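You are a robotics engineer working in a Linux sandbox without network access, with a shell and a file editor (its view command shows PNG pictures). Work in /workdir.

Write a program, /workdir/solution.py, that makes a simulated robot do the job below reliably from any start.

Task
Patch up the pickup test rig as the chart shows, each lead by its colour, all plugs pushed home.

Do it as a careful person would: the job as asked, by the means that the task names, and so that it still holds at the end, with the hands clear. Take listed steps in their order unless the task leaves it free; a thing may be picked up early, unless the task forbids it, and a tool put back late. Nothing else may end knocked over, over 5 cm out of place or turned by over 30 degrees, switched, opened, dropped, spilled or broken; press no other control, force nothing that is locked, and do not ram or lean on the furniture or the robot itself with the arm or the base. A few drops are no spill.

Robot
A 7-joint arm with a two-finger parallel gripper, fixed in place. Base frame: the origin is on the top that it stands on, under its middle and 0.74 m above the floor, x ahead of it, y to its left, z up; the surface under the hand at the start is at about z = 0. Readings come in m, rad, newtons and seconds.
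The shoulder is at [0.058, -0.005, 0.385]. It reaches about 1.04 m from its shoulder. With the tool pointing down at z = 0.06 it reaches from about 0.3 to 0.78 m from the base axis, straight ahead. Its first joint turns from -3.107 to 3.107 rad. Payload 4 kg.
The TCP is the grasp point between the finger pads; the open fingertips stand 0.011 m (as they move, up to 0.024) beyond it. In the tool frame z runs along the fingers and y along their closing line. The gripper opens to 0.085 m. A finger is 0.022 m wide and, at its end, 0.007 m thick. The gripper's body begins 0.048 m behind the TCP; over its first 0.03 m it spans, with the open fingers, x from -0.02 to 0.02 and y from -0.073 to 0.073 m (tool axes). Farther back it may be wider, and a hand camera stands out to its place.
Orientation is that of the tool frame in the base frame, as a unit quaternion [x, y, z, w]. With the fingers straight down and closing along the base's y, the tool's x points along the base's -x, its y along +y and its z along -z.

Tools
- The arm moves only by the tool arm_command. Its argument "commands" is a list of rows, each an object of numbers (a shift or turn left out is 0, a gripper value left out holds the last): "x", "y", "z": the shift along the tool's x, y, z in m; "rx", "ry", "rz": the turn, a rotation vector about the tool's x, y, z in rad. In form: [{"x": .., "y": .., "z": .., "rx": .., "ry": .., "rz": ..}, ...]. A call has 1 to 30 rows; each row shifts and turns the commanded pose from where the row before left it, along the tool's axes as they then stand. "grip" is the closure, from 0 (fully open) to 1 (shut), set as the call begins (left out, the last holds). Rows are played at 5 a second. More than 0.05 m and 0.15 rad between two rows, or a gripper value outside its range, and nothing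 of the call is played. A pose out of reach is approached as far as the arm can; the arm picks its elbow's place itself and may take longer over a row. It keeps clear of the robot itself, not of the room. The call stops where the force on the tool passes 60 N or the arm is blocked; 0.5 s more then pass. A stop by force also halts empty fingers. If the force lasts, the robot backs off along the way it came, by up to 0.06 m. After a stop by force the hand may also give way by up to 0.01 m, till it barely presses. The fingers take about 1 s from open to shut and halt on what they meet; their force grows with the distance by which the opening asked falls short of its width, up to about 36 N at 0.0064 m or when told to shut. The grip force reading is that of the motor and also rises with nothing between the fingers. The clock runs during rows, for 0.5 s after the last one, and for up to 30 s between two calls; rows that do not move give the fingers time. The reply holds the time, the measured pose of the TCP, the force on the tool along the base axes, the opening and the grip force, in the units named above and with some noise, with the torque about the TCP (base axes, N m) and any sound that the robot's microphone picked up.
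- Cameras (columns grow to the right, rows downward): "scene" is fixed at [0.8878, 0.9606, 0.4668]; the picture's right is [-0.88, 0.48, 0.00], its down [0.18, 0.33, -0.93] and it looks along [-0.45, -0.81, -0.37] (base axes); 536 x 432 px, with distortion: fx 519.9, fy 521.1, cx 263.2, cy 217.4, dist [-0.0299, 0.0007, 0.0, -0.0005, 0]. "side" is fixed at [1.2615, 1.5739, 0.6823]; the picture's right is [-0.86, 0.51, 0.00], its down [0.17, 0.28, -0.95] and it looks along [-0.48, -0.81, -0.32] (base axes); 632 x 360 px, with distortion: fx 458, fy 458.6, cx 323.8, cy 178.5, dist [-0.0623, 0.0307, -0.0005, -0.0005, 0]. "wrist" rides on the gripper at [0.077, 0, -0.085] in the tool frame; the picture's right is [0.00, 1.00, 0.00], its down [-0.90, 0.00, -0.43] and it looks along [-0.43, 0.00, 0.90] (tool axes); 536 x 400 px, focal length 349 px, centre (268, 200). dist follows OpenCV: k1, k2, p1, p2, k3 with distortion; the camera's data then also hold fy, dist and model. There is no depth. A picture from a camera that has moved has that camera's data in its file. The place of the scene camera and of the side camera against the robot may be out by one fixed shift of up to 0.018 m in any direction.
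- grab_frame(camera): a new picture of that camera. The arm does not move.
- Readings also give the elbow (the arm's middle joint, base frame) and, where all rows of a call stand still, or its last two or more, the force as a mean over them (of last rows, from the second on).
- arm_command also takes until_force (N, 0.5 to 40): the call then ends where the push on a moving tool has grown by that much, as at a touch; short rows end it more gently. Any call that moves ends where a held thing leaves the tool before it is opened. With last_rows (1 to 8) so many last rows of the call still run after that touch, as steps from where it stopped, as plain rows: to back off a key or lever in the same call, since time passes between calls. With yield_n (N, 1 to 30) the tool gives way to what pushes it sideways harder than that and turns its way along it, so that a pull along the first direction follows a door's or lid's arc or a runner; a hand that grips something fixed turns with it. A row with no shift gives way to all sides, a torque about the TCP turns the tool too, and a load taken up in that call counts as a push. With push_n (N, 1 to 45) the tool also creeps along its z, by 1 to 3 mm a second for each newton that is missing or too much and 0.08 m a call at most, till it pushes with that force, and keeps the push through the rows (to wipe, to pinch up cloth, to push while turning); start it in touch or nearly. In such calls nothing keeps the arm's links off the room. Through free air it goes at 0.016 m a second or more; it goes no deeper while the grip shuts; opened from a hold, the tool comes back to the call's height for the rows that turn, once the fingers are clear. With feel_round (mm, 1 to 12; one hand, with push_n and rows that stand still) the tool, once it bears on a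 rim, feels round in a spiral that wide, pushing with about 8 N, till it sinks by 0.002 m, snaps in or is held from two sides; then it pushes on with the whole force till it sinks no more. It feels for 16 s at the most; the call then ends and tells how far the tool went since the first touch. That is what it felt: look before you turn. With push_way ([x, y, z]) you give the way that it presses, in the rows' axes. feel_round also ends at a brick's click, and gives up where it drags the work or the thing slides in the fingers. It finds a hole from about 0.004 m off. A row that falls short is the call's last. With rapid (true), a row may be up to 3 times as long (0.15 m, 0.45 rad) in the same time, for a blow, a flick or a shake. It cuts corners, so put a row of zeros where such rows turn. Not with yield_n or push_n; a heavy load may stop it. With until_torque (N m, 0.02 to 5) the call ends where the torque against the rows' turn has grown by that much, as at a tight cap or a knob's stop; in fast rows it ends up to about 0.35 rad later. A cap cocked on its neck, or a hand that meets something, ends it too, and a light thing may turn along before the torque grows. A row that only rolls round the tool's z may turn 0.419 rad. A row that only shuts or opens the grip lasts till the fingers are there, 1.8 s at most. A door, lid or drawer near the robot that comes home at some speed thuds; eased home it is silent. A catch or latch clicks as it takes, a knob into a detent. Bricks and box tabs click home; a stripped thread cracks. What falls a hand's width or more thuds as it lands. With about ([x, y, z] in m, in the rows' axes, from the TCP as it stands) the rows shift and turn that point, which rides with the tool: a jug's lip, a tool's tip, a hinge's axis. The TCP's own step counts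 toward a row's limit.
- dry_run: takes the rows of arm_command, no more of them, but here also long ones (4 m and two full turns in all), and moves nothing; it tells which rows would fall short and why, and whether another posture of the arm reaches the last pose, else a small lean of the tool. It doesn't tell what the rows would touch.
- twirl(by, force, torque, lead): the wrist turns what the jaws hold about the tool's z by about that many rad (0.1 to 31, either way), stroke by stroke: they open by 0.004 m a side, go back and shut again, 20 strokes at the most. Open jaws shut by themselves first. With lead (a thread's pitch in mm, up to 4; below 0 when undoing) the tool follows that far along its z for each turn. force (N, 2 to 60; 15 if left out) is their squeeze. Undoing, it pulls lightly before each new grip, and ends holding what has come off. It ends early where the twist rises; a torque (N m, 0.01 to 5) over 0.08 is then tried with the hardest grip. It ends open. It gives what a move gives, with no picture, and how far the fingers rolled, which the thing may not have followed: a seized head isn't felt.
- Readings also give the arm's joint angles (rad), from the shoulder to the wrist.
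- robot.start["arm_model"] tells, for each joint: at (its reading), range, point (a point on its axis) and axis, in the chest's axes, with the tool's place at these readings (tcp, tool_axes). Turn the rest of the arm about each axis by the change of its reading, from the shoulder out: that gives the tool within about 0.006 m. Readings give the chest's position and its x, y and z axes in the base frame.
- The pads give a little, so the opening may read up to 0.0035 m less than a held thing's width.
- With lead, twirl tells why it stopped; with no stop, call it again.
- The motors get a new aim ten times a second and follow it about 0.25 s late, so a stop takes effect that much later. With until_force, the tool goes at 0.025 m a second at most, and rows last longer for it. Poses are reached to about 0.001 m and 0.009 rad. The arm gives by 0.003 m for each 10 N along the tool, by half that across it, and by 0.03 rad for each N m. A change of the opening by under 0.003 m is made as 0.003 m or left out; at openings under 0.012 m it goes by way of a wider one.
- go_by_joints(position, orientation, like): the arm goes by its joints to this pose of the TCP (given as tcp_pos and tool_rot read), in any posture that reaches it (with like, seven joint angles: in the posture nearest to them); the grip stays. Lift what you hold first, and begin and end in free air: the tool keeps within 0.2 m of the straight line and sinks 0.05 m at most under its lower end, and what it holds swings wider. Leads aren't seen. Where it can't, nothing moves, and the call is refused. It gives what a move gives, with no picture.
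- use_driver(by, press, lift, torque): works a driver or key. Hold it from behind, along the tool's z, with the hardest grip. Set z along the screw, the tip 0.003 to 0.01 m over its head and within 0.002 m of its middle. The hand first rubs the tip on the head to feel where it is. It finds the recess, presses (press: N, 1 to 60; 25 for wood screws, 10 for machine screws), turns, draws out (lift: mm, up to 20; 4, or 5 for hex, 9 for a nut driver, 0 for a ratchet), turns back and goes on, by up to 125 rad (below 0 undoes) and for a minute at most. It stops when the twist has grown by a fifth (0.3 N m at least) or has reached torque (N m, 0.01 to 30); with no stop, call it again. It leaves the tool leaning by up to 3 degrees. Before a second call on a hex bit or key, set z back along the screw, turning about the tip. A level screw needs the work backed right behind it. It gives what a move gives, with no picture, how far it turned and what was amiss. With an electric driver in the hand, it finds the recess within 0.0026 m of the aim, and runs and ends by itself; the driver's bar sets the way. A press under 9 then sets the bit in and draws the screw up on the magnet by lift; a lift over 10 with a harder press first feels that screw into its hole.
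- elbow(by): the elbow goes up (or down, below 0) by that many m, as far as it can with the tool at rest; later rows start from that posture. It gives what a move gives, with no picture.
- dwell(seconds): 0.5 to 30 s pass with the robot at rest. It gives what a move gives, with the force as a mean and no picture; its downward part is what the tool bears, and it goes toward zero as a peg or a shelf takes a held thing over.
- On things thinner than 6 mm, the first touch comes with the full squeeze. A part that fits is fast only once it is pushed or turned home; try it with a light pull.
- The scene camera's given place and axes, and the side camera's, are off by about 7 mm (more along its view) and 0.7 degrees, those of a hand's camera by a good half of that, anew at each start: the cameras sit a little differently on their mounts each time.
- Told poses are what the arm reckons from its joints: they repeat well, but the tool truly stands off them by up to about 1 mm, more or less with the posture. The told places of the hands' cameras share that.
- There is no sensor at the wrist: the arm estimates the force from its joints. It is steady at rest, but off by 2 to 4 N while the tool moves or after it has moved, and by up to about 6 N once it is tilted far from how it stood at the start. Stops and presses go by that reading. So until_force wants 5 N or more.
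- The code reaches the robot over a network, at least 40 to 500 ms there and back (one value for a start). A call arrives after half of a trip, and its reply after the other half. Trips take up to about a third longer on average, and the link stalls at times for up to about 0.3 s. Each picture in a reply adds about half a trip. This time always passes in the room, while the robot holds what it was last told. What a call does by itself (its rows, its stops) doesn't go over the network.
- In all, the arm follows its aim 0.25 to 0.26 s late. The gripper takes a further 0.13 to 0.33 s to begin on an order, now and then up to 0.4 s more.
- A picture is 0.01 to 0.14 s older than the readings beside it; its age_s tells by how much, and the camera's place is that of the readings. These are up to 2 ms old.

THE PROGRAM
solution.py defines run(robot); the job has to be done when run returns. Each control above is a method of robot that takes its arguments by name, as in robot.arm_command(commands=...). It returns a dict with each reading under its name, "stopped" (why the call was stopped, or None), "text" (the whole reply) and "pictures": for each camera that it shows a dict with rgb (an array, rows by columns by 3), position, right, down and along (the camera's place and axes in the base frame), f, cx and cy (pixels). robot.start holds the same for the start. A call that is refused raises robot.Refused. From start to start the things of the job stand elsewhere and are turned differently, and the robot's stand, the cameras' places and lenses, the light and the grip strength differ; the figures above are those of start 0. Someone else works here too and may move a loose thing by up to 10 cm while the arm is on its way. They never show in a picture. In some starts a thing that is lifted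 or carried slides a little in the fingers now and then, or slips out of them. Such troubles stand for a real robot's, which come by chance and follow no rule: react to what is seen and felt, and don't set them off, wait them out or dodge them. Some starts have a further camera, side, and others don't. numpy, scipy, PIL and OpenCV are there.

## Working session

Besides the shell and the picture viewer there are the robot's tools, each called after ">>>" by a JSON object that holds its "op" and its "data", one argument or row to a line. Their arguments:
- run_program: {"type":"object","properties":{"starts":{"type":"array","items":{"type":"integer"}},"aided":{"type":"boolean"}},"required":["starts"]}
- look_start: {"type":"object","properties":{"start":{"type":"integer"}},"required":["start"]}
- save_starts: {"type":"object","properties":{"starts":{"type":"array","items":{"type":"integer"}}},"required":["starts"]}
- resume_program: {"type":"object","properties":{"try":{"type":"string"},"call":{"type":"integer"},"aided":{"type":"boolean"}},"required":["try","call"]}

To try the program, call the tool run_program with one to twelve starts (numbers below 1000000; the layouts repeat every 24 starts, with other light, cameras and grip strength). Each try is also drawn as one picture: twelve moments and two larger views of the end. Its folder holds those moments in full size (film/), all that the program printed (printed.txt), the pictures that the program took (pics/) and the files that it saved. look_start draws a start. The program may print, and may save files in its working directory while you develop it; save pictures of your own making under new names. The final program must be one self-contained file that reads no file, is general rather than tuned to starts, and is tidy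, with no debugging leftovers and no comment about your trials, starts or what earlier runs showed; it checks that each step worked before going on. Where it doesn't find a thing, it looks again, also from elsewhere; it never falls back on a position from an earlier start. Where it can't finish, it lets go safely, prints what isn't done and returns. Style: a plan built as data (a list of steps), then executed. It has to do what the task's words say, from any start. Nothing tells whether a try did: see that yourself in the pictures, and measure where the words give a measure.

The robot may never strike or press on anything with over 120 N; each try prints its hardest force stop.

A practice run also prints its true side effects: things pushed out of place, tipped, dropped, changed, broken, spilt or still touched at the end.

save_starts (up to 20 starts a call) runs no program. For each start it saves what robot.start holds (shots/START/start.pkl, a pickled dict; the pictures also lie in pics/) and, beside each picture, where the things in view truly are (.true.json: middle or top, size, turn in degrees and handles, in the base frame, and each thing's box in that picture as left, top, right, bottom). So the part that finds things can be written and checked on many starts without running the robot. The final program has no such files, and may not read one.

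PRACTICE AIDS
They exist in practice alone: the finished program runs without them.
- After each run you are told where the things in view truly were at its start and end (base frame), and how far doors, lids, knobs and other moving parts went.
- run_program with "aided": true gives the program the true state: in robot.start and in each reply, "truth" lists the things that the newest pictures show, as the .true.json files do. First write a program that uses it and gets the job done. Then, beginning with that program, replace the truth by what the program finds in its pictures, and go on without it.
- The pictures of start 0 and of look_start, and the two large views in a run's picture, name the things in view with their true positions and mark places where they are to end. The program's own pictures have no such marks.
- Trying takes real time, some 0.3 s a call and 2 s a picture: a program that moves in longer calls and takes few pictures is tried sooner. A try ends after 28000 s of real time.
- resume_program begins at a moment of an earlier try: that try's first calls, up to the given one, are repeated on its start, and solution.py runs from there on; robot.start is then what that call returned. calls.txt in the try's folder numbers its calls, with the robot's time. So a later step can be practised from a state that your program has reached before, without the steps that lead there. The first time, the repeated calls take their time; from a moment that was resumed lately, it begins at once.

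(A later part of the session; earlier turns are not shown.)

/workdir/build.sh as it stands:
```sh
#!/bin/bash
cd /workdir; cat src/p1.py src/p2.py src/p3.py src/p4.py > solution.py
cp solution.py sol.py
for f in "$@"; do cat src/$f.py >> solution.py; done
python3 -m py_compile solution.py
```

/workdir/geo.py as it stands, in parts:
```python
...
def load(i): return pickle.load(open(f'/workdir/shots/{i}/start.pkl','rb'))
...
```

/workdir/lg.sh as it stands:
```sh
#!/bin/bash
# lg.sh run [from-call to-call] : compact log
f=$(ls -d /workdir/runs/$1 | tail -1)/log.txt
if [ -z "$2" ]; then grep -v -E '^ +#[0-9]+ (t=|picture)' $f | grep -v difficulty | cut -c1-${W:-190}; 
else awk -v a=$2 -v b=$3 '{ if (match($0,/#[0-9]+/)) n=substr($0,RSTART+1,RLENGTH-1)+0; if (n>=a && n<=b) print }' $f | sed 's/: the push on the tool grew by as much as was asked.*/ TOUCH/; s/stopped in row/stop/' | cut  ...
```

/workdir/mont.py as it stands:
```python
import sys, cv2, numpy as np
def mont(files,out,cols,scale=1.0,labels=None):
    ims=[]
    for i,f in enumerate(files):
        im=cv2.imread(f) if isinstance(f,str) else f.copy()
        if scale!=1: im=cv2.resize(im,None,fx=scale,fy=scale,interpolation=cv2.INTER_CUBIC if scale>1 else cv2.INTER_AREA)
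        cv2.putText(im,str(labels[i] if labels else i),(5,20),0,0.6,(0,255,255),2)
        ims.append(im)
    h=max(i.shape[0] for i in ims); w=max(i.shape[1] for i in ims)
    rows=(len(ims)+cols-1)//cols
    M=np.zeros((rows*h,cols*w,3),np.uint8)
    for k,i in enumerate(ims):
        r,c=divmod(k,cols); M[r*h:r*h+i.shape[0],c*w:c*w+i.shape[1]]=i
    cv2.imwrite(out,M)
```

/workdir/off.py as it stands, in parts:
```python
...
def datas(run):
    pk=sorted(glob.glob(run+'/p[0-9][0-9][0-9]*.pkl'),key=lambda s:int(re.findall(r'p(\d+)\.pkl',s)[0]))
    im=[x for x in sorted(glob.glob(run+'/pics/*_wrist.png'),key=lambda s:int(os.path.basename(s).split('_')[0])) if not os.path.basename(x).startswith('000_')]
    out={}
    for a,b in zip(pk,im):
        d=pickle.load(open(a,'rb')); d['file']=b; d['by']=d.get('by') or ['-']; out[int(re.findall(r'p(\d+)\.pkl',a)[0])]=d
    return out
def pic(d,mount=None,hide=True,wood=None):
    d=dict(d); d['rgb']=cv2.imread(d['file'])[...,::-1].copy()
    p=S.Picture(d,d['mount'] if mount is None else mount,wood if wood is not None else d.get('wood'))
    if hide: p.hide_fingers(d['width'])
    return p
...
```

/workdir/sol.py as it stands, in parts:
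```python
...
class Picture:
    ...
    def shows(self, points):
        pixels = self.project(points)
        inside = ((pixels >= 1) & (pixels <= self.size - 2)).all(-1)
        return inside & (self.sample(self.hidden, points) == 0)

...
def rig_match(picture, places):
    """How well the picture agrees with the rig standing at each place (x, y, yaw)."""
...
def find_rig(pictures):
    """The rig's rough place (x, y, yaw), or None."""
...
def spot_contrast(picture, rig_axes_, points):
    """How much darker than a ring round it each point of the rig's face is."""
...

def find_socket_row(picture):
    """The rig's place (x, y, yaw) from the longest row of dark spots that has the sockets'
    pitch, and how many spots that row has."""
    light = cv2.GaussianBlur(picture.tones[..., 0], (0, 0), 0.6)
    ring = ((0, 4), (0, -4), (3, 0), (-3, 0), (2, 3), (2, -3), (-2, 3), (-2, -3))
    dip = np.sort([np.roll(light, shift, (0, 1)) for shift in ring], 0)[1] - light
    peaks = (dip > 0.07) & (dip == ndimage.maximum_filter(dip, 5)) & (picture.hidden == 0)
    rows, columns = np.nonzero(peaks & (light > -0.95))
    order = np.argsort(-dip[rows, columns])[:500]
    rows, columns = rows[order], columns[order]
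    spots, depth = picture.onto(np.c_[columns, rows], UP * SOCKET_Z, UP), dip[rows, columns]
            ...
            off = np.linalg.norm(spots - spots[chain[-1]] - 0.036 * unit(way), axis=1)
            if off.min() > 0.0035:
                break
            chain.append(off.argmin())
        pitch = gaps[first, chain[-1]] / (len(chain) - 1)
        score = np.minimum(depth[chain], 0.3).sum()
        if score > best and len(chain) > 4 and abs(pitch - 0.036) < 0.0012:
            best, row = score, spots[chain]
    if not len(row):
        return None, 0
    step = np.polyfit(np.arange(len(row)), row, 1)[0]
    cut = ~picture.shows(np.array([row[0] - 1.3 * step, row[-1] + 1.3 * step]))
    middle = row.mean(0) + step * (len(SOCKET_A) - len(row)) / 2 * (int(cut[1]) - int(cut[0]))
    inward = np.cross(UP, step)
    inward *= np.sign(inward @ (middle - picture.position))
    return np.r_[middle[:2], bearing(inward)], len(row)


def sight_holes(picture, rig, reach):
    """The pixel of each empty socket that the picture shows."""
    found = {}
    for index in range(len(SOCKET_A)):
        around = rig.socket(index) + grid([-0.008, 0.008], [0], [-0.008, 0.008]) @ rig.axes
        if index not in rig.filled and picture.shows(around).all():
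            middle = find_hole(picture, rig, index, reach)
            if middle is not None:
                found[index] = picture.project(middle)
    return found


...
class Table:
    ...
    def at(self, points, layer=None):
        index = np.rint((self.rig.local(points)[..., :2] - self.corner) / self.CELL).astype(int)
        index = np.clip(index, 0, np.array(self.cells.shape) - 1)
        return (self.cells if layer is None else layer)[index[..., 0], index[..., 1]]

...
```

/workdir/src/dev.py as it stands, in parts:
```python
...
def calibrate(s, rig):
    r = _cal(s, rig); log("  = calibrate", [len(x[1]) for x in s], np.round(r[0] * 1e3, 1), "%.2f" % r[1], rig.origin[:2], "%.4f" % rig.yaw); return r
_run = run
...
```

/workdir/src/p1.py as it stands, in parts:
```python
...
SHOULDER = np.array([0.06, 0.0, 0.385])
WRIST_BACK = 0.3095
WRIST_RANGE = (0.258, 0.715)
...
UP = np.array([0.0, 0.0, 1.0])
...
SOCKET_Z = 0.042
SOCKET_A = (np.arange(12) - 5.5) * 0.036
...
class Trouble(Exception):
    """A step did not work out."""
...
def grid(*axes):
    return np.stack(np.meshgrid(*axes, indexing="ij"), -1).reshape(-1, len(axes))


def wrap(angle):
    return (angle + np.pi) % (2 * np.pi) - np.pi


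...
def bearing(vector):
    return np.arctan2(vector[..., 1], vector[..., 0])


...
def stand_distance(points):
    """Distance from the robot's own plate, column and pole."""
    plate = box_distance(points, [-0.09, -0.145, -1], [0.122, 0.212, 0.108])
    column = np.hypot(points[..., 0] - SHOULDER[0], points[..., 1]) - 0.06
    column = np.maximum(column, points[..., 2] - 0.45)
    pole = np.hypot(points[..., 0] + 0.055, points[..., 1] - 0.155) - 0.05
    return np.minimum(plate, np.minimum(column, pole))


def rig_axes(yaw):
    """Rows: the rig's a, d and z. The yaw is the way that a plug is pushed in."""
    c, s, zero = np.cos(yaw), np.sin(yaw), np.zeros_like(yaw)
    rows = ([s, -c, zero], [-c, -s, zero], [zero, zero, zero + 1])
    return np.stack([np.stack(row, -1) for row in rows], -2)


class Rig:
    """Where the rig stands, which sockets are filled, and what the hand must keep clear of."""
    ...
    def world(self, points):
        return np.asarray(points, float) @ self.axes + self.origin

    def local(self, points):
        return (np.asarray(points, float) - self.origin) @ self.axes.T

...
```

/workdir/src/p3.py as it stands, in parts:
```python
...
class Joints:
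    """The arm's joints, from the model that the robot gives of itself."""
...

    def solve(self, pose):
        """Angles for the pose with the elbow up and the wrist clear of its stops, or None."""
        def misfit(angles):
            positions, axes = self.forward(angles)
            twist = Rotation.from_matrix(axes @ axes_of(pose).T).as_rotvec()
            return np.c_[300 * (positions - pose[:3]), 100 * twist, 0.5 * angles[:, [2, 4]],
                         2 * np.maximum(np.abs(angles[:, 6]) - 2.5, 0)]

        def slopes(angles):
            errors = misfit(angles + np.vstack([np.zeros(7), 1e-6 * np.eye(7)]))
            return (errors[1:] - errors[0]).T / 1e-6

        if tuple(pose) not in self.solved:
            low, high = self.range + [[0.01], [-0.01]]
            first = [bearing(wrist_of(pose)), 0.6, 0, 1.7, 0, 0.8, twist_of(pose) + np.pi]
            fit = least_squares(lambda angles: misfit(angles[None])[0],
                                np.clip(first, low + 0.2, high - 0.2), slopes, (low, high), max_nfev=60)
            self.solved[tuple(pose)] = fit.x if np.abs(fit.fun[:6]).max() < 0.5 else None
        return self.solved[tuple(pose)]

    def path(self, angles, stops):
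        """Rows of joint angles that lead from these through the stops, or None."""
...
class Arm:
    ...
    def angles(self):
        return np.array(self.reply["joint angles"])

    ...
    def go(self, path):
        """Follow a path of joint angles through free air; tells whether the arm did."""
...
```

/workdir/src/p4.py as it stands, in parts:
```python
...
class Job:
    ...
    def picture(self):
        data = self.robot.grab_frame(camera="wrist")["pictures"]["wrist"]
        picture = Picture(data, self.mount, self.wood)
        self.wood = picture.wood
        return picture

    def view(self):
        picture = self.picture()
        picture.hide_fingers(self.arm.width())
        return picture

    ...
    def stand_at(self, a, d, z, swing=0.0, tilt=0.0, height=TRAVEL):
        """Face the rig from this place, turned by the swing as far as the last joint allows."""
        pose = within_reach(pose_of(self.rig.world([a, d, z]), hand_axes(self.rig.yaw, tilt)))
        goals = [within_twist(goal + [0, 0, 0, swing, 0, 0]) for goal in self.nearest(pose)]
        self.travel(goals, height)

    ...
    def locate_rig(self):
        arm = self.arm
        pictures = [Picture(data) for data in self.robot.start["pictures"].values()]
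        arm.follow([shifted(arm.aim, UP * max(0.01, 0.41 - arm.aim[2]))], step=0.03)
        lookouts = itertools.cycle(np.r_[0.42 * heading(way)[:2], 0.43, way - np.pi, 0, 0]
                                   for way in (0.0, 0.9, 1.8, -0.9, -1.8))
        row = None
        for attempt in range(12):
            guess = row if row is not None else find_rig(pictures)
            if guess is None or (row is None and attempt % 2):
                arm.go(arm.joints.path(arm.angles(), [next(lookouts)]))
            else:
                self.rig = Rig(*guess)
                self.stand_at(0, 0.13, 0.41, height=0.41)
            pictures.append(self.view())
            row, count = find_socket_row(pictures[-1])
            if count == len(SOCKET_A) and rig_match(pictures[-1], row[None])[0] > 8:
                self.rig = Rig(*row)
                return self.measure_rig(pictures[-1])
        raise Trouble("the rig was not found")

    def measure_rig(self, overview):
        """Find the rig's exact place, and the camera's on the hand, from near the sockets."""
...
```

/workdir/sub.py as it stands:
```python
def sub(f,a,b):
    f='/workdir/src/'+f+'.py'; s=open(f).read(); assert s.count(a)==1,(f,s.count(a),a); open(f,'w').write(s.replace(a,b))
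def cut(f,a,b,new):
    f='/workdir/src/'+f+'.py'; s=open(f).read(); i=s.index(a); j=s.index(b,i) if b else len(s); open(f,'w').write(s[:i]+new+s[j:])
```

View /workdir/tmp/m.png

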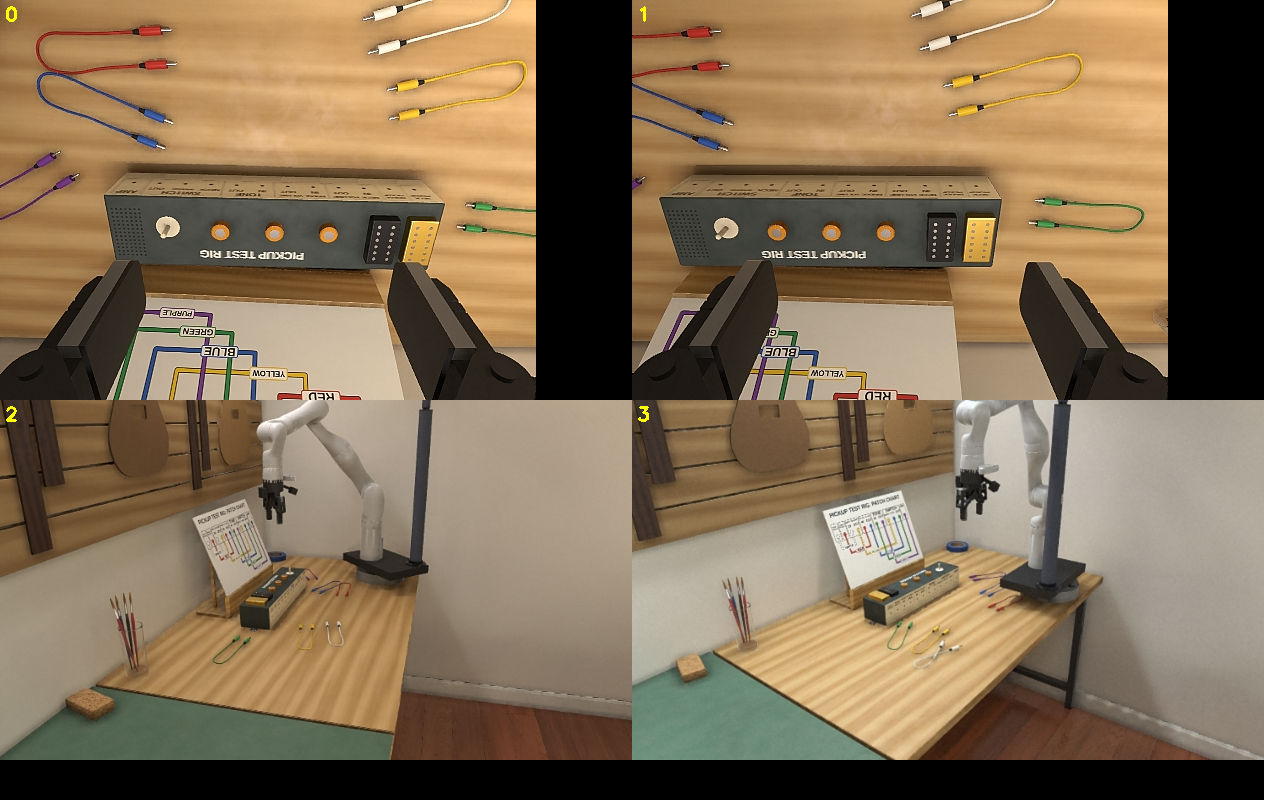

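```bash
cd /workdir && python3 - <<'E'
from sub import *
cut('p2','''    if not len(row):
        return None, 0''','def sight_holes','''    if not len(row):
        return None, False
    step = np.polyfit(np.arange(len(row)), row, 1)[0]
    inward = np.cross(UP, step)
    inward *= np.sign(inward @ (row[0] - picture.position))
    middles = row.mean(0) + np.outer(np.arange(-9, 10) - (len(row) % 2) / 2, step)
    places = np.c_[middles[:, :2], np.full(len(middles), bearing(inward))]
    scores = rig_match(picture, places)
    second, best = np.argsort(scores)[-2:]
    whole = picture.shows(middles[best] + np.outer([-6.5, 6.5], step)).all()
    if scores[best] < 8:
        return None, False
    return places[best], whole and scores[best] > scores[second] + 2


''')
sub('p2','''    """The rig's place (x, y, yaw) from the longest row of dark spots that has the sockets'
    pitch, and how many spots that row has."""''','''    """The rig's place (x, y, yaw), or None, from the longest row of dark spots that has the
    sockets' pitch; and whether that place is beyond doubt."""''')
sub('p4','''            row, count = find_socket_row(pictures[-1])
            if count == len(SOCKET_A) and rig_match(pictures[-1], row[None])[0] > 8:''','''            row, sure = find_socket_row(pictures[-1])
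            if sure:''')
sub('p1','''WRIST_BACK =''','''POLE = np.array([-0.055, 0.155])
WRIST_BACK =''')
sub('p1','''    pole = np.hypot(points[..., 0] + 0.055, points[..., 1] - 0.155) - 0.05''','''    pole = np.linalg.norm(points[..., :2] - POLE, axis=-1) - 0.05''')
sub('p3','''    def solve(self, pose):
        """Angles for the pose with the elbow up and the wrist clear of its stops, or None."""''','''    def elbow_room(self, angles):
        """The elbow's distance from the robot's pole, for rows of joint angles."""
        elbows = np.tile(self.points[3], (len(angles), 1))
        for k in reversed(range(3)):
            turns = Rotation.from_rotvec(np.outer(angles[:, k] - self.at[k], self.axes[k]))
            elbows = turns.apply(elbows - self.points[k]) + self.points[k]
        return np.linalg.norm(elbows[:, :2] - POLE, axis=1)

    def solve(self, pose):
        """Angles for the pose with the elbow up and the wrist clear of its stops, or None."""''')
sub('p3','''                         2 * np.maximum(np.abs(angles[:, 6]) - 2.5, 0)]''','''                         2 * np.maximum(np.abs(angles[:, 6]) - 2.5, 0),
                         30 * np.maximum(0.16 - self.elbow_room(angles), 0)]''')
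E
./build.sh dev; cat > t4.py <<'E'
from off import *
import pickle,time
for run in sorted(glob.glob('runs/0*_start*')):
    try: D=datas(run)
    except Exception as e: continue
    n=0
    for k,d in D.items():
        if d['by'][0]=='locate_rig' and n<3:
            n+=1; p=pic(d); r,sure=S.find_socket_row(p); 
            sc=None
            if r is not None:
                rig=S.Rig(*r); pl=np.array([[*rig.world([i*0.036,0,0])[:2],r[2]] for i in (-2,-1,0,1,2)]); sc=S.rig_match(p,pl).round(1)
            print(run,k,r,sure,sc)
st=pickle.load(open('shots/18/start.pkl','rb')); J=S.Joints(st); print(J.points, J.range)
for p in ([0.215,-0.088,0.41,-6.3,0,0],[0.215,-0.088,0.41,0,0,0],[0.2,-0.15,0.41,-3,0,0],[0.19,-0.03,0.3,-3,0,0],[0.215,0.088,0.41,0,0,0],[0.18,-0.1,0.49,-4,0,0]):
    t=time.time(); q=J.solve(np.array(p)); print(p,q,None if q is None else J.elbow_room(q[None]),'%.3f'%(time.time()-t))
E
python3 t4.py
```

```text
runs/010_start0 4 [ 0.5623  0.1254 -0.7905] False [11.9 13.9 14.5 13.7 13.3]
runs/010_start0 7 [ 0.5135  0.0982 -0.7914] True [21.4 25.7 32.4 17.7 12.8]
runs/010_start12 4 [ 0.4375  0.1056 -1.5757] True [18.8 21.  24.3 11.3  8.3]
runs/010_start18 4 [ 0.3467 -0.1139  0.0048] False [20.2 18.3 21.1 13.1 10. ]
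runs/012_start0 3 [ 0.5624  0.1258 -0.7919] False [11.4 13.5 14.2 13.1 13.4]
runs/012_start0 5 [ 0.5312  0.0952 -0.7891] False [ 7.4 12.  13.3 11.   4.2]
runs/012_start0 7 [ 0.531   0.0958 -0.7896] False [ 8.  11.6 13.5 10.7  3.8]
[[ 0.0599  0.      0.2564]
 [ 0.0615 -0.0051  0.3847]
 [ 0.1815  0.026   0.5548]
 [ 0.3021  0.0682  0.7221]
 [ 0.456  -0.0443  0.6377]
 [ 0.5331 -0.104   0.5963]
 [ 0.5332 -0.1039  0.4288]] [[-3.0543 -2.1991 -3.0543  0.0349 -3.0543 -2.042  -3.0543]
 [ 3.0543  2.1991  3.0543  2.5307  3.0543  2.042   3.0543]]
[0.215, -0.088, 0.41, -6.3, 0, 0] [-1.7889 -0.5001 -0.6753  2.0764 -0.306   1.473  -1.9518] [0.1597] 0.019
[0.215, -0.088, 0.41, 0, 0, 0] [ 1.2302 -0.7845  0.7011  2.1109  0.4757  1.6699  2.5005] [0.4353] 0.017
[0.2, -0.15, 0.41, -3, 0, 0] [-1.9146 -0.355  -0.7127  2.0311 -0.2332  1.3887  1.4176] [0.1594] 0.009
[0.19, -0.03, 0.3, -3, 0, 0] [-0.0105 -0.3151  0.1548  2.4769  0.0577  0.9768  0.2667] [0.1597] 0.011
[0.215, 0.088, 0.41, 0, 0, 0] [ 0.7786 -0.3239  0.1759  2.0981  0.057   1.3629  2.5178] [0.2533] 0.017
[0.18, -0.1, 0.49, -4, 0, 0] [-1.7905 -0.4982 -0.4802  1.8633 -0.2252  1.7237  0.4676] [0.1598] 0.011
```

```bash
cd /workdir && cat > t4.py <<'E'
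from off import *
import pickle,time
true={0:(0.5135,0.0982,-0.7914)}
for run in sorted(glob.glob('runs/0*_start*')):
    try: D=datas(run)
    except Exception as e: continue
    if not D: continue
    last=list(D.values())[-1]
    if not last.get('rig'): continue
    ref=S.Rig(*(true[0] if run.endswith('start0') else last['rig'][:3]))
    n=0
    for k,d in D.items():
        if (d['by'][0]=='locate_rig' or (d['by'][0]=='-' and k==min(D))) and n<3:
            n+=1; p=pic(d,mount=np.zeros(6)); t=time.time(); r=S.find_rig([p]); t=time.time()-t
            rig=S.Rig(*r); pl=np.array([[*rig.world([i*0.018,0,0])[:2],r[2]] for i in (-2,-1,0,1,2)]); sc=S.rig_match(p,pl).round(1)
            print(run,k,np.round(ref.local([*r[:2],0])[:2]*1e3,1),'%.3f'%S.wrap(r[2]-ref.yaw),sc,'%.1fs'%t, len(S.sight_holes(p,rig,0.008)))
E
python3 t4.py
```

```text
runs/009_start1 3 [-4.8 -9.6] 0.012 [17.2 19.7 25.4 23.  22.8] 0.3s 8
runs/009_start12 3 [-13.6   8.6] 0.005 [14.7 16.1 21.7 18.2 12.2] 0.3s 0
runs/009_start18 3 [ 9.5 20.6] 0.025 [ 5.9  8.9 11.3  9.1  6.8] 0.3s 0
runs/010_start0 4 [-0.2  2.1] 0.006 [26.4 26.8 31.8 24.9 20.8] 0.4s 12
runs/010_start0 7 [-0.2  2.1] -0.002 [25.9 29.3 34.1 23.2 18.3] 0.4s 12
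runs/010_start12 4 [-2.7  2.2] -0.028 [22.1 23.9 27.4 16.3 13.1] 0.4s 8
runs/010_start18 4 [-4.7  3.4] 0.013 [18.9 19.4 24.1 16.6 13.4] 0.3s 9
runs/012_start0 3 [-0.2  2.1] -0.002 [26.1 27.4 31.  25.5 21. ] 0.4s 12
runs/012_start0 5 [-1.6  0.7] -0.002 [25.5 29.2 33.6 22.2 19. ] 0.3s 12
runs/012_start0 7 [-1.6  3.5] -0.002 [23.3 27.9 33.2 21.7 18.8] 0.3s 12
```

```bash
cd /workdir && python3 - <<'E'
from sub import *
cut('p2','def find_socket_row','def sight_holes','''def fit_socket_row(picture, place):
    """The place (x, y, yaw) near this one at which the rig's sockets show best as dark spots,
    and how many of them do."""
    span = np.arange(-9, 10)
    changes = grid(span * 0.001, span * 0.001, span * 0.005)
    places = place + np.c_[changes[:, :2] @ rig_axes(place[2])[:2, :2], changes[:, 2]]
    holes = grid(SOCKET_A, [0], [SOCKET_Z]) @ rig_axes(places[:, 2]) + (places * [1, 1, 0])[:, None]
    contrast = spot_contrast(picture, rig_axes(place[2]), holes) * picture.shows(holes)
    best = np.clip(contrast, -0.1, 0.3).sum(1).argmax()
    return places[best], (contrast[best] > 0.1).sum()


''')
cut('p4','''        row = None
        for attempt in range(12):''','''        raise Trouble("the rig was not found")''','''        place = find_rig(pictures)
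        for _ in range(10):
            if place is None:
                arm.go(arm.joints.path(arm.angles(), [next(lookouts)]))
            else:
                self.rig = Rig(*place)
                self.stand_at(0, 0.13, 0.41, height=0.41)
            picture, expected = self.view(), place
            place = find_rig([picture])
            if place is not None and expected is not None:
                place, count = fit_socket_row(picture, place)
                if np.linalg.norm((place - expected)[:2]) < 0.07 and abs(wrap(place[2] - expected[2])) < 0.4:
                    if count > 8:
                        self.rig = Rig(*place)
                        return self.measure_rig(picture)
                    place = None
''')
sub('dev','find_socket_row','fit_socket_row')
E
./build.sh dev; sed -i 's/print(run,k,np.round(ref.local(\[\*r\[:2\],0\])\[:2\]\*1e3,1)/r,c=S.fit_socket_row(p,r); rig=S.Rig(*r); print(run,k,c,np.round(ref.local([*r[:2],0])[:2]*1e3,1)/' t4.py; python3 t4.py
```

```text
runs/009_start1 3 6 [ 3.2 -3.7] -0.003 [17.2 19.7 25.4 23.  22.8] 0.3s 10
runs/009_start12 3 4 [-4.6  3.6] 0.010 [14.7 16.1 21.7 18.2 12.2] 0.3s 11
runs/009_start18 3 2 [ 8.4 14.6] -0.005 [ 5.9  8.9 11.3  9.1  6.8] 0.3s 0
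runs/010_start0 4 12 [ 0.8 -0.9] 0.001 [26.4 26.8 31.8 24.9 20.8] 0.3s 12
runs/010_start0 7 12 [-0.2 -0.9] -0.002 [25.9 29.3 34.1 23.2 18.3] 0.3s 12
runs/010_start12 4 9 [-0.6  1.2] 0.007 [22.1 23.9 27.4 16.3 13.1] 0.3s 12
runs/010_start18 4 12 [-1.7 -0.6] 0.003 [18.9 19.4 24.1 16.6 13.4] 0.3s 12
runs/012_start0 3 12 [-0.2 -0.9] -0.002 [26.1 27.4 31.  25.5 21. ] 0.4s 12
runs/012_start0 5 12 [-0.6 -0.3] -0.002 [25.5 29.2 33.6 22.2 19. ] 0.3s 12
runs/012_start0 7 12 [-0.6 -0.5] -0.002 [23.3 27.9 33.2 21.7 18.8] 0.3s 12
```

```bash
cd /workdir && python3 - <<'E'
from sub import *
sub('p2','(contrast[best] > 0.1).sum()','(contrast[best] > 0.08).sum()')
sub('p4','if count > 8:','if count > 5:')
sub('dev','[len(x[1]) for x in s]','["%d:%d-%d" % (len(x[1]), min(x[1], default=-1), max(x[1], default=-1)) for x in s]')
E
./build.sh dev
```

```text
(no output)
```

>>> {"op": "run_program", "data": {
  "starts": [0,18]
}}

```text
start 0: the program ran to its end; ended at 761 s after 325 calls; force stops 0; side effects: none; picture: runs/013_start0/film.png
truly, at the start (base frame, m): white patch lead middle [0.512, 0.418, 0.003]; white plug middle [0.45, 0.343, 0.006], turned 175.0 degrees; white plug middle [0.485, 0.324, 0.006], turned -155.0 degrees; red patch lead middle [0.22, 0.036, 0.003]; red plug middle [0.266, 0.121, 0.006], turned -146.0 degrees; red plug middle [0.297, 0.095, 0.006], turned 158.0 degrees; yellow patch lead middle [0.608, 0.386, 0.003]; yellow plug middle [0.542, 0.315, 0.006], turned -160.0 degrees; yellow plug middle [0.576, 0.295, 0.006], turned 178.0 degrees; blue patch lead middle [0.259, -0.016, 0.003]; blue plug middle [0.338, 0.04, 0.006], turned 134.0 degrees; blue plug middle [0.354, 0.003, 0.006], turned -80.0 degrees; green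 patch lead middle [0.862, 0.344, 0.003]; green plug middle [0.776, 0.299, 0.006], turned 153.0 degrees; green plug middle [0.802, 0.268, 0.006], turned -177.0 degrees; purple patch lead middle [0.262, -0.222, 0.003]
truly, at the end (base frame, m): white patch lead middle [0.557, 0.271, 0.029]; white plug middle [0.649, 0.246, 0.042], turned -135.0 degrees; white plug middle [0.598, 0.195, 0.042], turned -134.0 degrees; red patch lead middle [0.529, 0.246, 0.025]; red plug middle [0.547, 0.144, 0.042], turned 52.0 degrees; red plug middle [0.624, 0.221, 0.042], turned 60.0 degrees; yellow patch lead middle [0.453, 0.162, 0.021]; yellow plug middle [0.445, 0.042, 0.042], turned 41.0 degrees; yellow plug middle [0.573, 0.17, 0.042], turned -128.0 degrees; blue patch lead middle [0.411, 0.128, 0.02]; blue plug middle [0.522, 0.119, 0.042], turned 46.0 degrees; blue plug middle [0.42, 0.017, 0.042], turned -142.0 degrees; green patch lead middle [0.385, 0.095, 0.03]; green plug middle [0.496, 0.093, 0.042], turned -129.0 degrees; green plug middle [0.394, -0.009, 0.042], turned -132.0 degrees; purple patch lead middle [0.364, 0.071, 0.027]
All leads are plugged in.

start 18: the program ran to its end; ended at 941 s after 402 calls; force stops 0; side effects: none; picture: runs/013_start18/film.png
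truly, at the start (base frame, m): white patch lead middle [0.169, 0.157, 0.003]; white plug middle [0.155, 0.061, 0.006], turned -153.0 degrees; white plug middle [0.195, 0.064, 0.006], turned -123.0 degrees; red patch lead middle [0.121, -0.386, 0.003]; red plug middle [0.159, -0.298, 0.006], turned -111.0 degrees; red plug middle [0.192, -0.321, 0.006], turned 163.0 degrees; yellow patch lead middle [0.261, 0.264, 0.003]; yellow plug middle [0.251, 0.168, 0.006], turned -123.0 degrees; yellow plug middle [0.291, 0.172, 0.006], turned -144.0 degrees; blue patch lead middle [0.266, -0.504, 0.003]; blue plug middle [0.23, -0.414, 0.006], turned -152.0 degrees; blue plug middle [0.269, -0.407, 0.006], turned -1.0 degrees; green patch lead middle [0.428, 0.283, 0.003]; green plug middle [0.395, 0.192, 0.006], turned -165.0 degrees; green plug middle [0.434, 0.186, 0.006], turned -135.0 degrees; purple patch lead middle [0.381, -0.516, 0.003]
truly, at the end (base frame, m): white patch lead middle [0.246, 0.039, 0.022]; white plug middle [0.335, 0.011, 0.042], turned -90.0 degrees; white plug middle [0.335, 0.083, 0.042], turned -89.0 degrees; red patch lead middle [0.257, -0.004, 0.025]; red plug middle [0.335, -0.061, 0.042], turned -102.0 degrees; red plug middle [0.335, 0.047, 0.042], turned 94.0 degrees; yellow patch lead middle [0.297, -0.111, 0.018]; yellow plug middle [0.335, -0.025, 0.042], turned 90.0 degrees; yellow plug middle [0.335, -0.205, 0.042], turned 22.0 degrees; blue patch lead middle [0.253, -0.174, 0.022]; blue plug middle [0.335, -0.241, 0.042], turned -94.0 degrees; blue plug middle [0.335, -0.097, 0.042], turned -93.0 degrees; green patch lead middle [0.251, -0.204, 0.021]; green plug middle [0.335, -0.277, 0.042], turned -82.0 degrees; green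 plug middle [0.335, -0.133, 0.042], turned -77.0 degrees; purple patch lead middle [0.254, -0.245, 0.024]
plug_in white 1 - no plug of the lead lies where it can be taken
plug_in white 1 - no plug of the lead lies where it can be taken
plug_in white 1 - no plug of the lead lies where it can be taken
All leads are plugged in.
```

```bash
cd /workdir; rm -rf src_v1; cp -r src src_v2; W=170 ./lg.sh 013_start18 | grep -v -E '> (let_go|take|hang|close_in|lay_tow|swing_to|push_home)|= (lay_tow|swing_to)' | head -150
```

```text
> locate_rig ()
 = find_rig ((_, _, _)) [0.345, -0.091, 6.2563]
 = find_rig ((_)) [0.3445, -0.111, 0.024]
 = fit_socket_row (_, [0.3445, -0.111, 0.024]) ([0.3466, -0.114, 0.004], 11)
 > measure_rig (_)
  = calibrate ['12:0-11', '3:2-4'] [-1.  -1.9  4.5 -2.1 -2.9  1. ] 0.36 [ 0.3456 -0.1159] 0.0028
  = calibrate ['12:0-11', '3:2-4', '10:1-10'] [-1.1 -1.6  4.6 -1.8 -3.2  2.1] 0.31 [ 0.3457 -0.1162] 0.0022
  = calibrate ['12:0-11', '3:2-4', '10:1-10', '5:6-11'] [-0.5 -1.3  4.8 -1.8 -3.2  1.6] 0.29 [ 0.3461 -0.1157] 0.0026
> read_chart ()
 = read_chart (_, _) {'white': [0, 2], 'red': [1, 4], 'yellow': [3, 8], 'blue': [5, 9], 'green': [6, 10], 'purple': [7, 11]}
> survey ()
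    #18 REFUSED go_by_joints it found no way there; nothing moved [ 0.236 -0.107  0.375] [-1.19 -0.26 -0.55  2.14 -0.07  1.2  -1.32]
= order_of_leads (_, {'white': [0, 2], 'red': [1, 4], 'yellow': [3, 8], 'blue': [5, 9], 'green': [6, 10], 'purple': [7, 11]}) (white, yellow, red, blue, green, purple)
> plug_in (white, 1)
  > search (white)
  = search  True
! plug_in no plug of the lead lies where it can be taken
> recover ()
> plug_in (white, 1)
  > search (white)
  = search  True
! plug_in no plug of the lead lies where it can be taken
> recover ()
> plug_in (white, 1)
  > search (white)
  = search  True
! plug_in no plug of the lead lies where it can be taken
> recover ()
> plug_in (white, 1)
  > search (white)
  = search  True
 = close_in  G(white at [-0.1806, 0.151, 0.0055] yaw -1.55 tilt 0.44 lean [-0.44  0.06] op 0.026 hold 0.20 cost 2.95 tip [-0.0253  0.      0.0368]) INDIRECT
  = touch_down ([0.1962, 0.0757, 0.0279, -1.5289, -0.4421, 0.0642]) -0.0006
 > put_down ()
  = touch_down ([0.165, 0.3239, 0.0279, -1.5289, -0.4421, 0.0642]) -0.0008
 = close_in  G(white at [-0.4298, 0.1815, 0.0055] yaw -1.57 tilt 0.00 lean [ 0. -0.] op 0.026 hold 0.70 cost 2.22 tip [-0.037   0.      0.0185])
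  = touch_down ([0.1635, 0.3231, 0.024, -1.5708, 0.0, -0.0]) -0.0002
  = correct d=[ 1.  -0.6  0.4] tip=[-36.4  -0.6  18.7] tilt 0.000 -> 0.006
 > insert (0, [0.3091, 0.0865, 0.06, 0.0032, -0.2, -0.0061])
  = correct d=[-0.1  0.   0.6] tip=[-36.5  -0.6  19.3] tilt 0.006 -> 0.020
  = pin_at (0) [-0.0, -0.0085, -0.0003]
  = seat_of (_, _, 0, white) 0.0057
> plug_in (white, 2)
  > search (white)
  = search  True
 = close_in  G(white at [-0.4065, 0.196, 0.0055] yaw 1.53 tilt 0.00 lean [ 0. -0.] op 0.026 hold 1.00 cost 1.10 tip [0.028  0.     0.0185]) INDIRECT
  = touch_down ([0.149, 0.2898, 0.024, -1.6108, 0.0, -0.0]) -0.0001
 > put_down ()
  = touch_down ([0.345, 0.3043, 0.024, -1.6108, 0.0, 0.0]) 0.0004
 = close_in  G(white at [-0.427, -0.0029, 0.0055] yaw 1.20 tilt -0.09 lean [-0.08  0.03] op 0.026 hold 0.67 cost 0.88 tip [-0.0369  0.      0.0161])
  = touch_down ([0.3451, 0.3041, 0.0249, -5.0811, -0.084, 0.0324]) -0.0001
  = correct d=[ 0.8 -0.6  1.7] tip=[-35.9  -0.6  17.8] tilt -0.088 -> -0.052
 > insert (2, [0.3108, 0.0108, 0.0616, 0.0026, -0.0001, 0.0522])
  = correct d=[ 0.2 -0.  -0.8] tip=[-35.7  -0.6  17. ] tilt -0.052 -> -0.072
  = pin_at (2) [-0.0004, -0.0083, -0.0004]
  = seat_of (_, _, 2, white) -0.0053
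> plug_in (yellow, 1)
 = close_in  G(yellow at [-0.29, 0.055, 0.0055] yaw -1.51 tilt 0.00 lean [ 0. -0.] op 0.026 hold 0.84 cost 0.37 tip [-0.034   0.      0.0185])
  = touch_down ([0.29, 0.1807, 0.024, -1.5068, 0.0, -0.0]) -0.0001
  = correct d=[ 1.3 -0.6  0.7] tip=[-32.9  -0.6  19.1] tilt 0.000 -> 0.013
 > insert (8, [0.3133, -0.2052, 0.0607, -6.2805, 0.0, -0.0129])
  = correct d=[ 0.1 -0.  -0.1] tip=[-32.8  -0.6  19. ] tilt 0.013 -> 0.009
  = pin_at (8) [-0.0004, -0.0077, -0.0003]
  = seat_of (_, _, 8, yellow) 0.0010
> plug_in (yellow, 2)
  > search (yellow)
  = search  True
 = close_in  G(yellow at [0.1916, 0.2946, 0.0055] yaw -2.44 tilt -0.09 lean [ 0.06 -0.07] op 0.026 hold 0.67 cost 0.84 tip [-0.0369  0.      0.0161])
  = touch_down ([0.0579, -0.303, 0.0249, -2.4325, 0.0586, -0.0683]) 0.0001
  = correct d=[ 0.4 -0.6  0.9] tip=[-36.2  -0.6  17.1] tilt -0.094 -> -0.073
 > insert (3, [0.3111, -0.0271, 0.0616, -6.2769, 0.0996, 0.0737])
  = correct d=[-0.3 -0.1  0.3] tip=[-36.5  -0.7  17.4] tilt -0.073 -> -0.065
  = pin_at (3) [0.0001, -0.0085, -0.0009]
  = seat_of (_, _, 3, yellow) 0.0004
> plug_in (red, 1)
 = close_in  G(red at [0.2082, 0.1558, 0.0055] yaw 1.00 tilt 0.00 lean [ 0. -0.] op 0.026 hold 0.70 cost 0.64 tip [-0.037   0.      0.0185])
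  = touch_down ([0.1857, -0.3323, 0.024, -5.2854, 0.0, -0.0]) -0.0002
  = correct d=[ 0.4 -0.6  0.3] tip=[-37.1  -0.6  18.6] tilt 0.000 -> 0.007
 > insert (1, [0.3085, 0.0522, 0.0594, 0.0036, -0.3, -0.0074])
  = correct d=[-0.1 -0.  -0.4] tip=[-37.2  -0.6  18.2] tilt 0.007 -> -0.004
  = pin_at (1) [-0.0002, -0.0078, 0.0003]
  = seat_of (_, _, 1, red) 0.0000
> plug_in (red, 2)
  > search (red)
  = search  True
 = close_in  G(red at [-0.3511, 0.115, 0.0055] yaw 1.33 tilt 0.00 lean [ 0. -0.] op 0.026 hold 0.70 cost 0.64 tip [-0.037   0.      0.0185])
  = touch_down ([0.228, 0.2259, 0.024, -4.9487, 0.0, -0.0]) -0.0001
  = correct d=[-0.  -0.6  1.3] tip=[-36.7  -0.6  19.6] tilt -0.002 -> 0.031
 > insert (4, [0.3087, -0.0667, 0.0598, -6.2852, 0.3, -0.0303])
  = correct d=[ 0.4 -0.1 -1. ] tip=[-36.2  -0.6  18.6] tilt 0.031 -> 0.003
  = pin_at (4) [-0.0001, -0.0075, 0.0]
  = seat_of (_, _, 4, red) 0.0009
> plug_in (blue, 1)
 = close_in  G(blue at [0.3, 0.1151, 0.0055] yaw 1.76 tilt 0.00 lean [ 0. -0.] op 0.026 hold 0.84 cost 0.37 tip [-0.034   0.      0.0185])
  = touch_down ([0.233, -0.4223, 0.024, -4.516, 0.0, -0.0]) -0.0001
  = correct d=[ 0.2 -0.6  0.2] tip=[-34.   -0.6  18.7] tilt 0.003 -> 0.006
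 > insert (9, [0.3123, -0.2412, 0.0604, -6.2805, 0.0, -0.0062])
  = correct d=[ 0.  -0.1  0. ] tip=[-34.   -0.6  18.7] tilt 0.006 -> 0.006
  = pin_at (9) [-0.0002, -0.0069, 0.0001]
  = seat_of (_, _, 9, blue) 0.0014
> plug_in (blue, 2)
  > search (blue)
  = search  True
 = close_in  G(blue at [0.3235, 0.201, 0.0055] yaw -1.89 tilt 0.00 lean [ 0. -0.] op 0.026 hold 0.84 cost 0.50 tip [-0.034   0.      0.0185])
  = touch_down ([0.148, -0.4335, 0.024, -1.8871, 0.0, -0.0]) -0.0001
  = correct d=[ 0.5 -0.6  0.2] tip=[-33.   -0.6  18.5] tilt -0.003 -> 0.000
 > insert (5, [0.3131, -0.099, 0.0605, -6.2806, 0.1, 0.0001])
  = correct d=[ 0.1 -0.  -0.1] tip=[-32.9  -0.6  18.4] tilt 0.000 -> -0.004
  = pin_at (5) [-0.0001, -0.0077, 0.0002]
  = seat_of (_, _, 5, blue) 0.0008
> plug_in (green, 1)
 = close_in  G(green at [-0.3103, -0.0495, 0.0055] yaw -1.76 tilt 0.00 lean [ 0. -0.] op 0.026 hold 0.84 cost 0.46 tip [-0.034   0.      0.0185])
  = touch_down ([0.396, 0.2011, 0.024, -1.7591, 0.0, -0.0]) -0.0002
  = correct d=[ 0.8 -0.6  0.1] tip=[-33.5  -0.6  18.4] tilt 0.001 -> 0.000
 > insert (10, [0.313, -0.2772, 0.0604, -6.2805, 0.0, -0.0])
  = correct d=[ 0.1 -0.   0.2] tip=[-33.4  -0.6  18.6] tilt 0.000 -> 0.004
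  = pin_at (10) [-0.0002, -0.0074, 0.0001]
  = seat_of (_, _, 10, green) 0.0013
> plug_in (green, 2)
  > search (green)
  = search  True
 = close_in  G(green at [0.1718, 0.3201, 0.0055] yaw 3.10 tilt 0.00 lean [ 0. -0.] op 0.026 hold 0.84 cost 0.37 tip [-0.034   0.      0.0185])
  = touch_down ([0.0329, -0.2885, 0.024, -3.1779, 0.0, -0.0]) 0.0000
  = correct d=[ 0.2 -0.6  0.7] tip=[-33.4  -0.6  19.2] tilt 0.000 -> 0.018
 > insert (6, [0.3124, -0.1332, 0.0606, -6.2805, 0.0, -0.0184])
  = correct d=[ 0.1 -0.1 -0.3] tip=[-33.3  -0.7  19. ] tilt 0.018 -> 0.011
  = pin_at (6) [-0.0001, -0.0078, -0.0005]
  = seat_of (_, _, 6, green) 0.0009
> plug_in (purple, 1)
 = close_in  G(purple at [0.309, -0.0114, 0.0055] yaw 1.66 tilt 0.00 lean [ 0. -0.] op 0.026 hold 0.84 cost 0.37 tip [-0.034   0.      0.0185])
  = touch_down ([0.3589, -0.4311, 0.024, -4.6164, 0.0, -0.0]) -0.0002
  = correct d=[ 0.1 -0.6 -0.8] tip=[-33.5  -0.6  17.4] tilt -0.001 -> -0.024
 > insert (11, [0.3136, -0.3132, 0.0602, -6.2805, -0.0001, 0.0243])
  = correct d=[ 0.3 -0.   0.6] tip=[-33.2  -0.6  18.1] tilt -0.024 -> -0.009
  = pin_at (11) [-0.0001, -0.005, 0.0006]
  = seat_of (_, _, 11, purple) 0.0015
> plug_in (purple, 2)
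  > search (purple)
  = search  True
 = close_in  G(purple at [0.3391, 0.263, 0.0055] yaw -2.33 tilt 0.00 lean [ 0. -0.] op 0.026 hold 0.84 cost 0.37 tip [-0.034   0.      0.0185])
  = touch_down ([0.0885, -0.4508, 0.024, -2.3322, 0.0, -0.0]) -0.0002
  = correct d=[ 1.2 -0.6  0.7] tip=[-32.5  -0.6  19. ] tilt -0.001 -> 0.012
 > insert (7, [0.3135, -0.1692, 0.0606, -6.2805, 0.0, -0.0124])
  = correct d=[ 0.  -0.  -0.4] tip=[-32.5  -0.6  18.6] tilt 0.012 -> 0.001
  = pin_at (7) [-0.0002, -0.0076, 0.0001]
  = seat_of (_, _, 7, purple) 0.0010
> inspect ()
  = seat_of (_, _, 0, white) 0.0062
  = seat_of (_, _, 1, red) 0.0004
  = seat_of (_, _, 2, white) -0.0056
```

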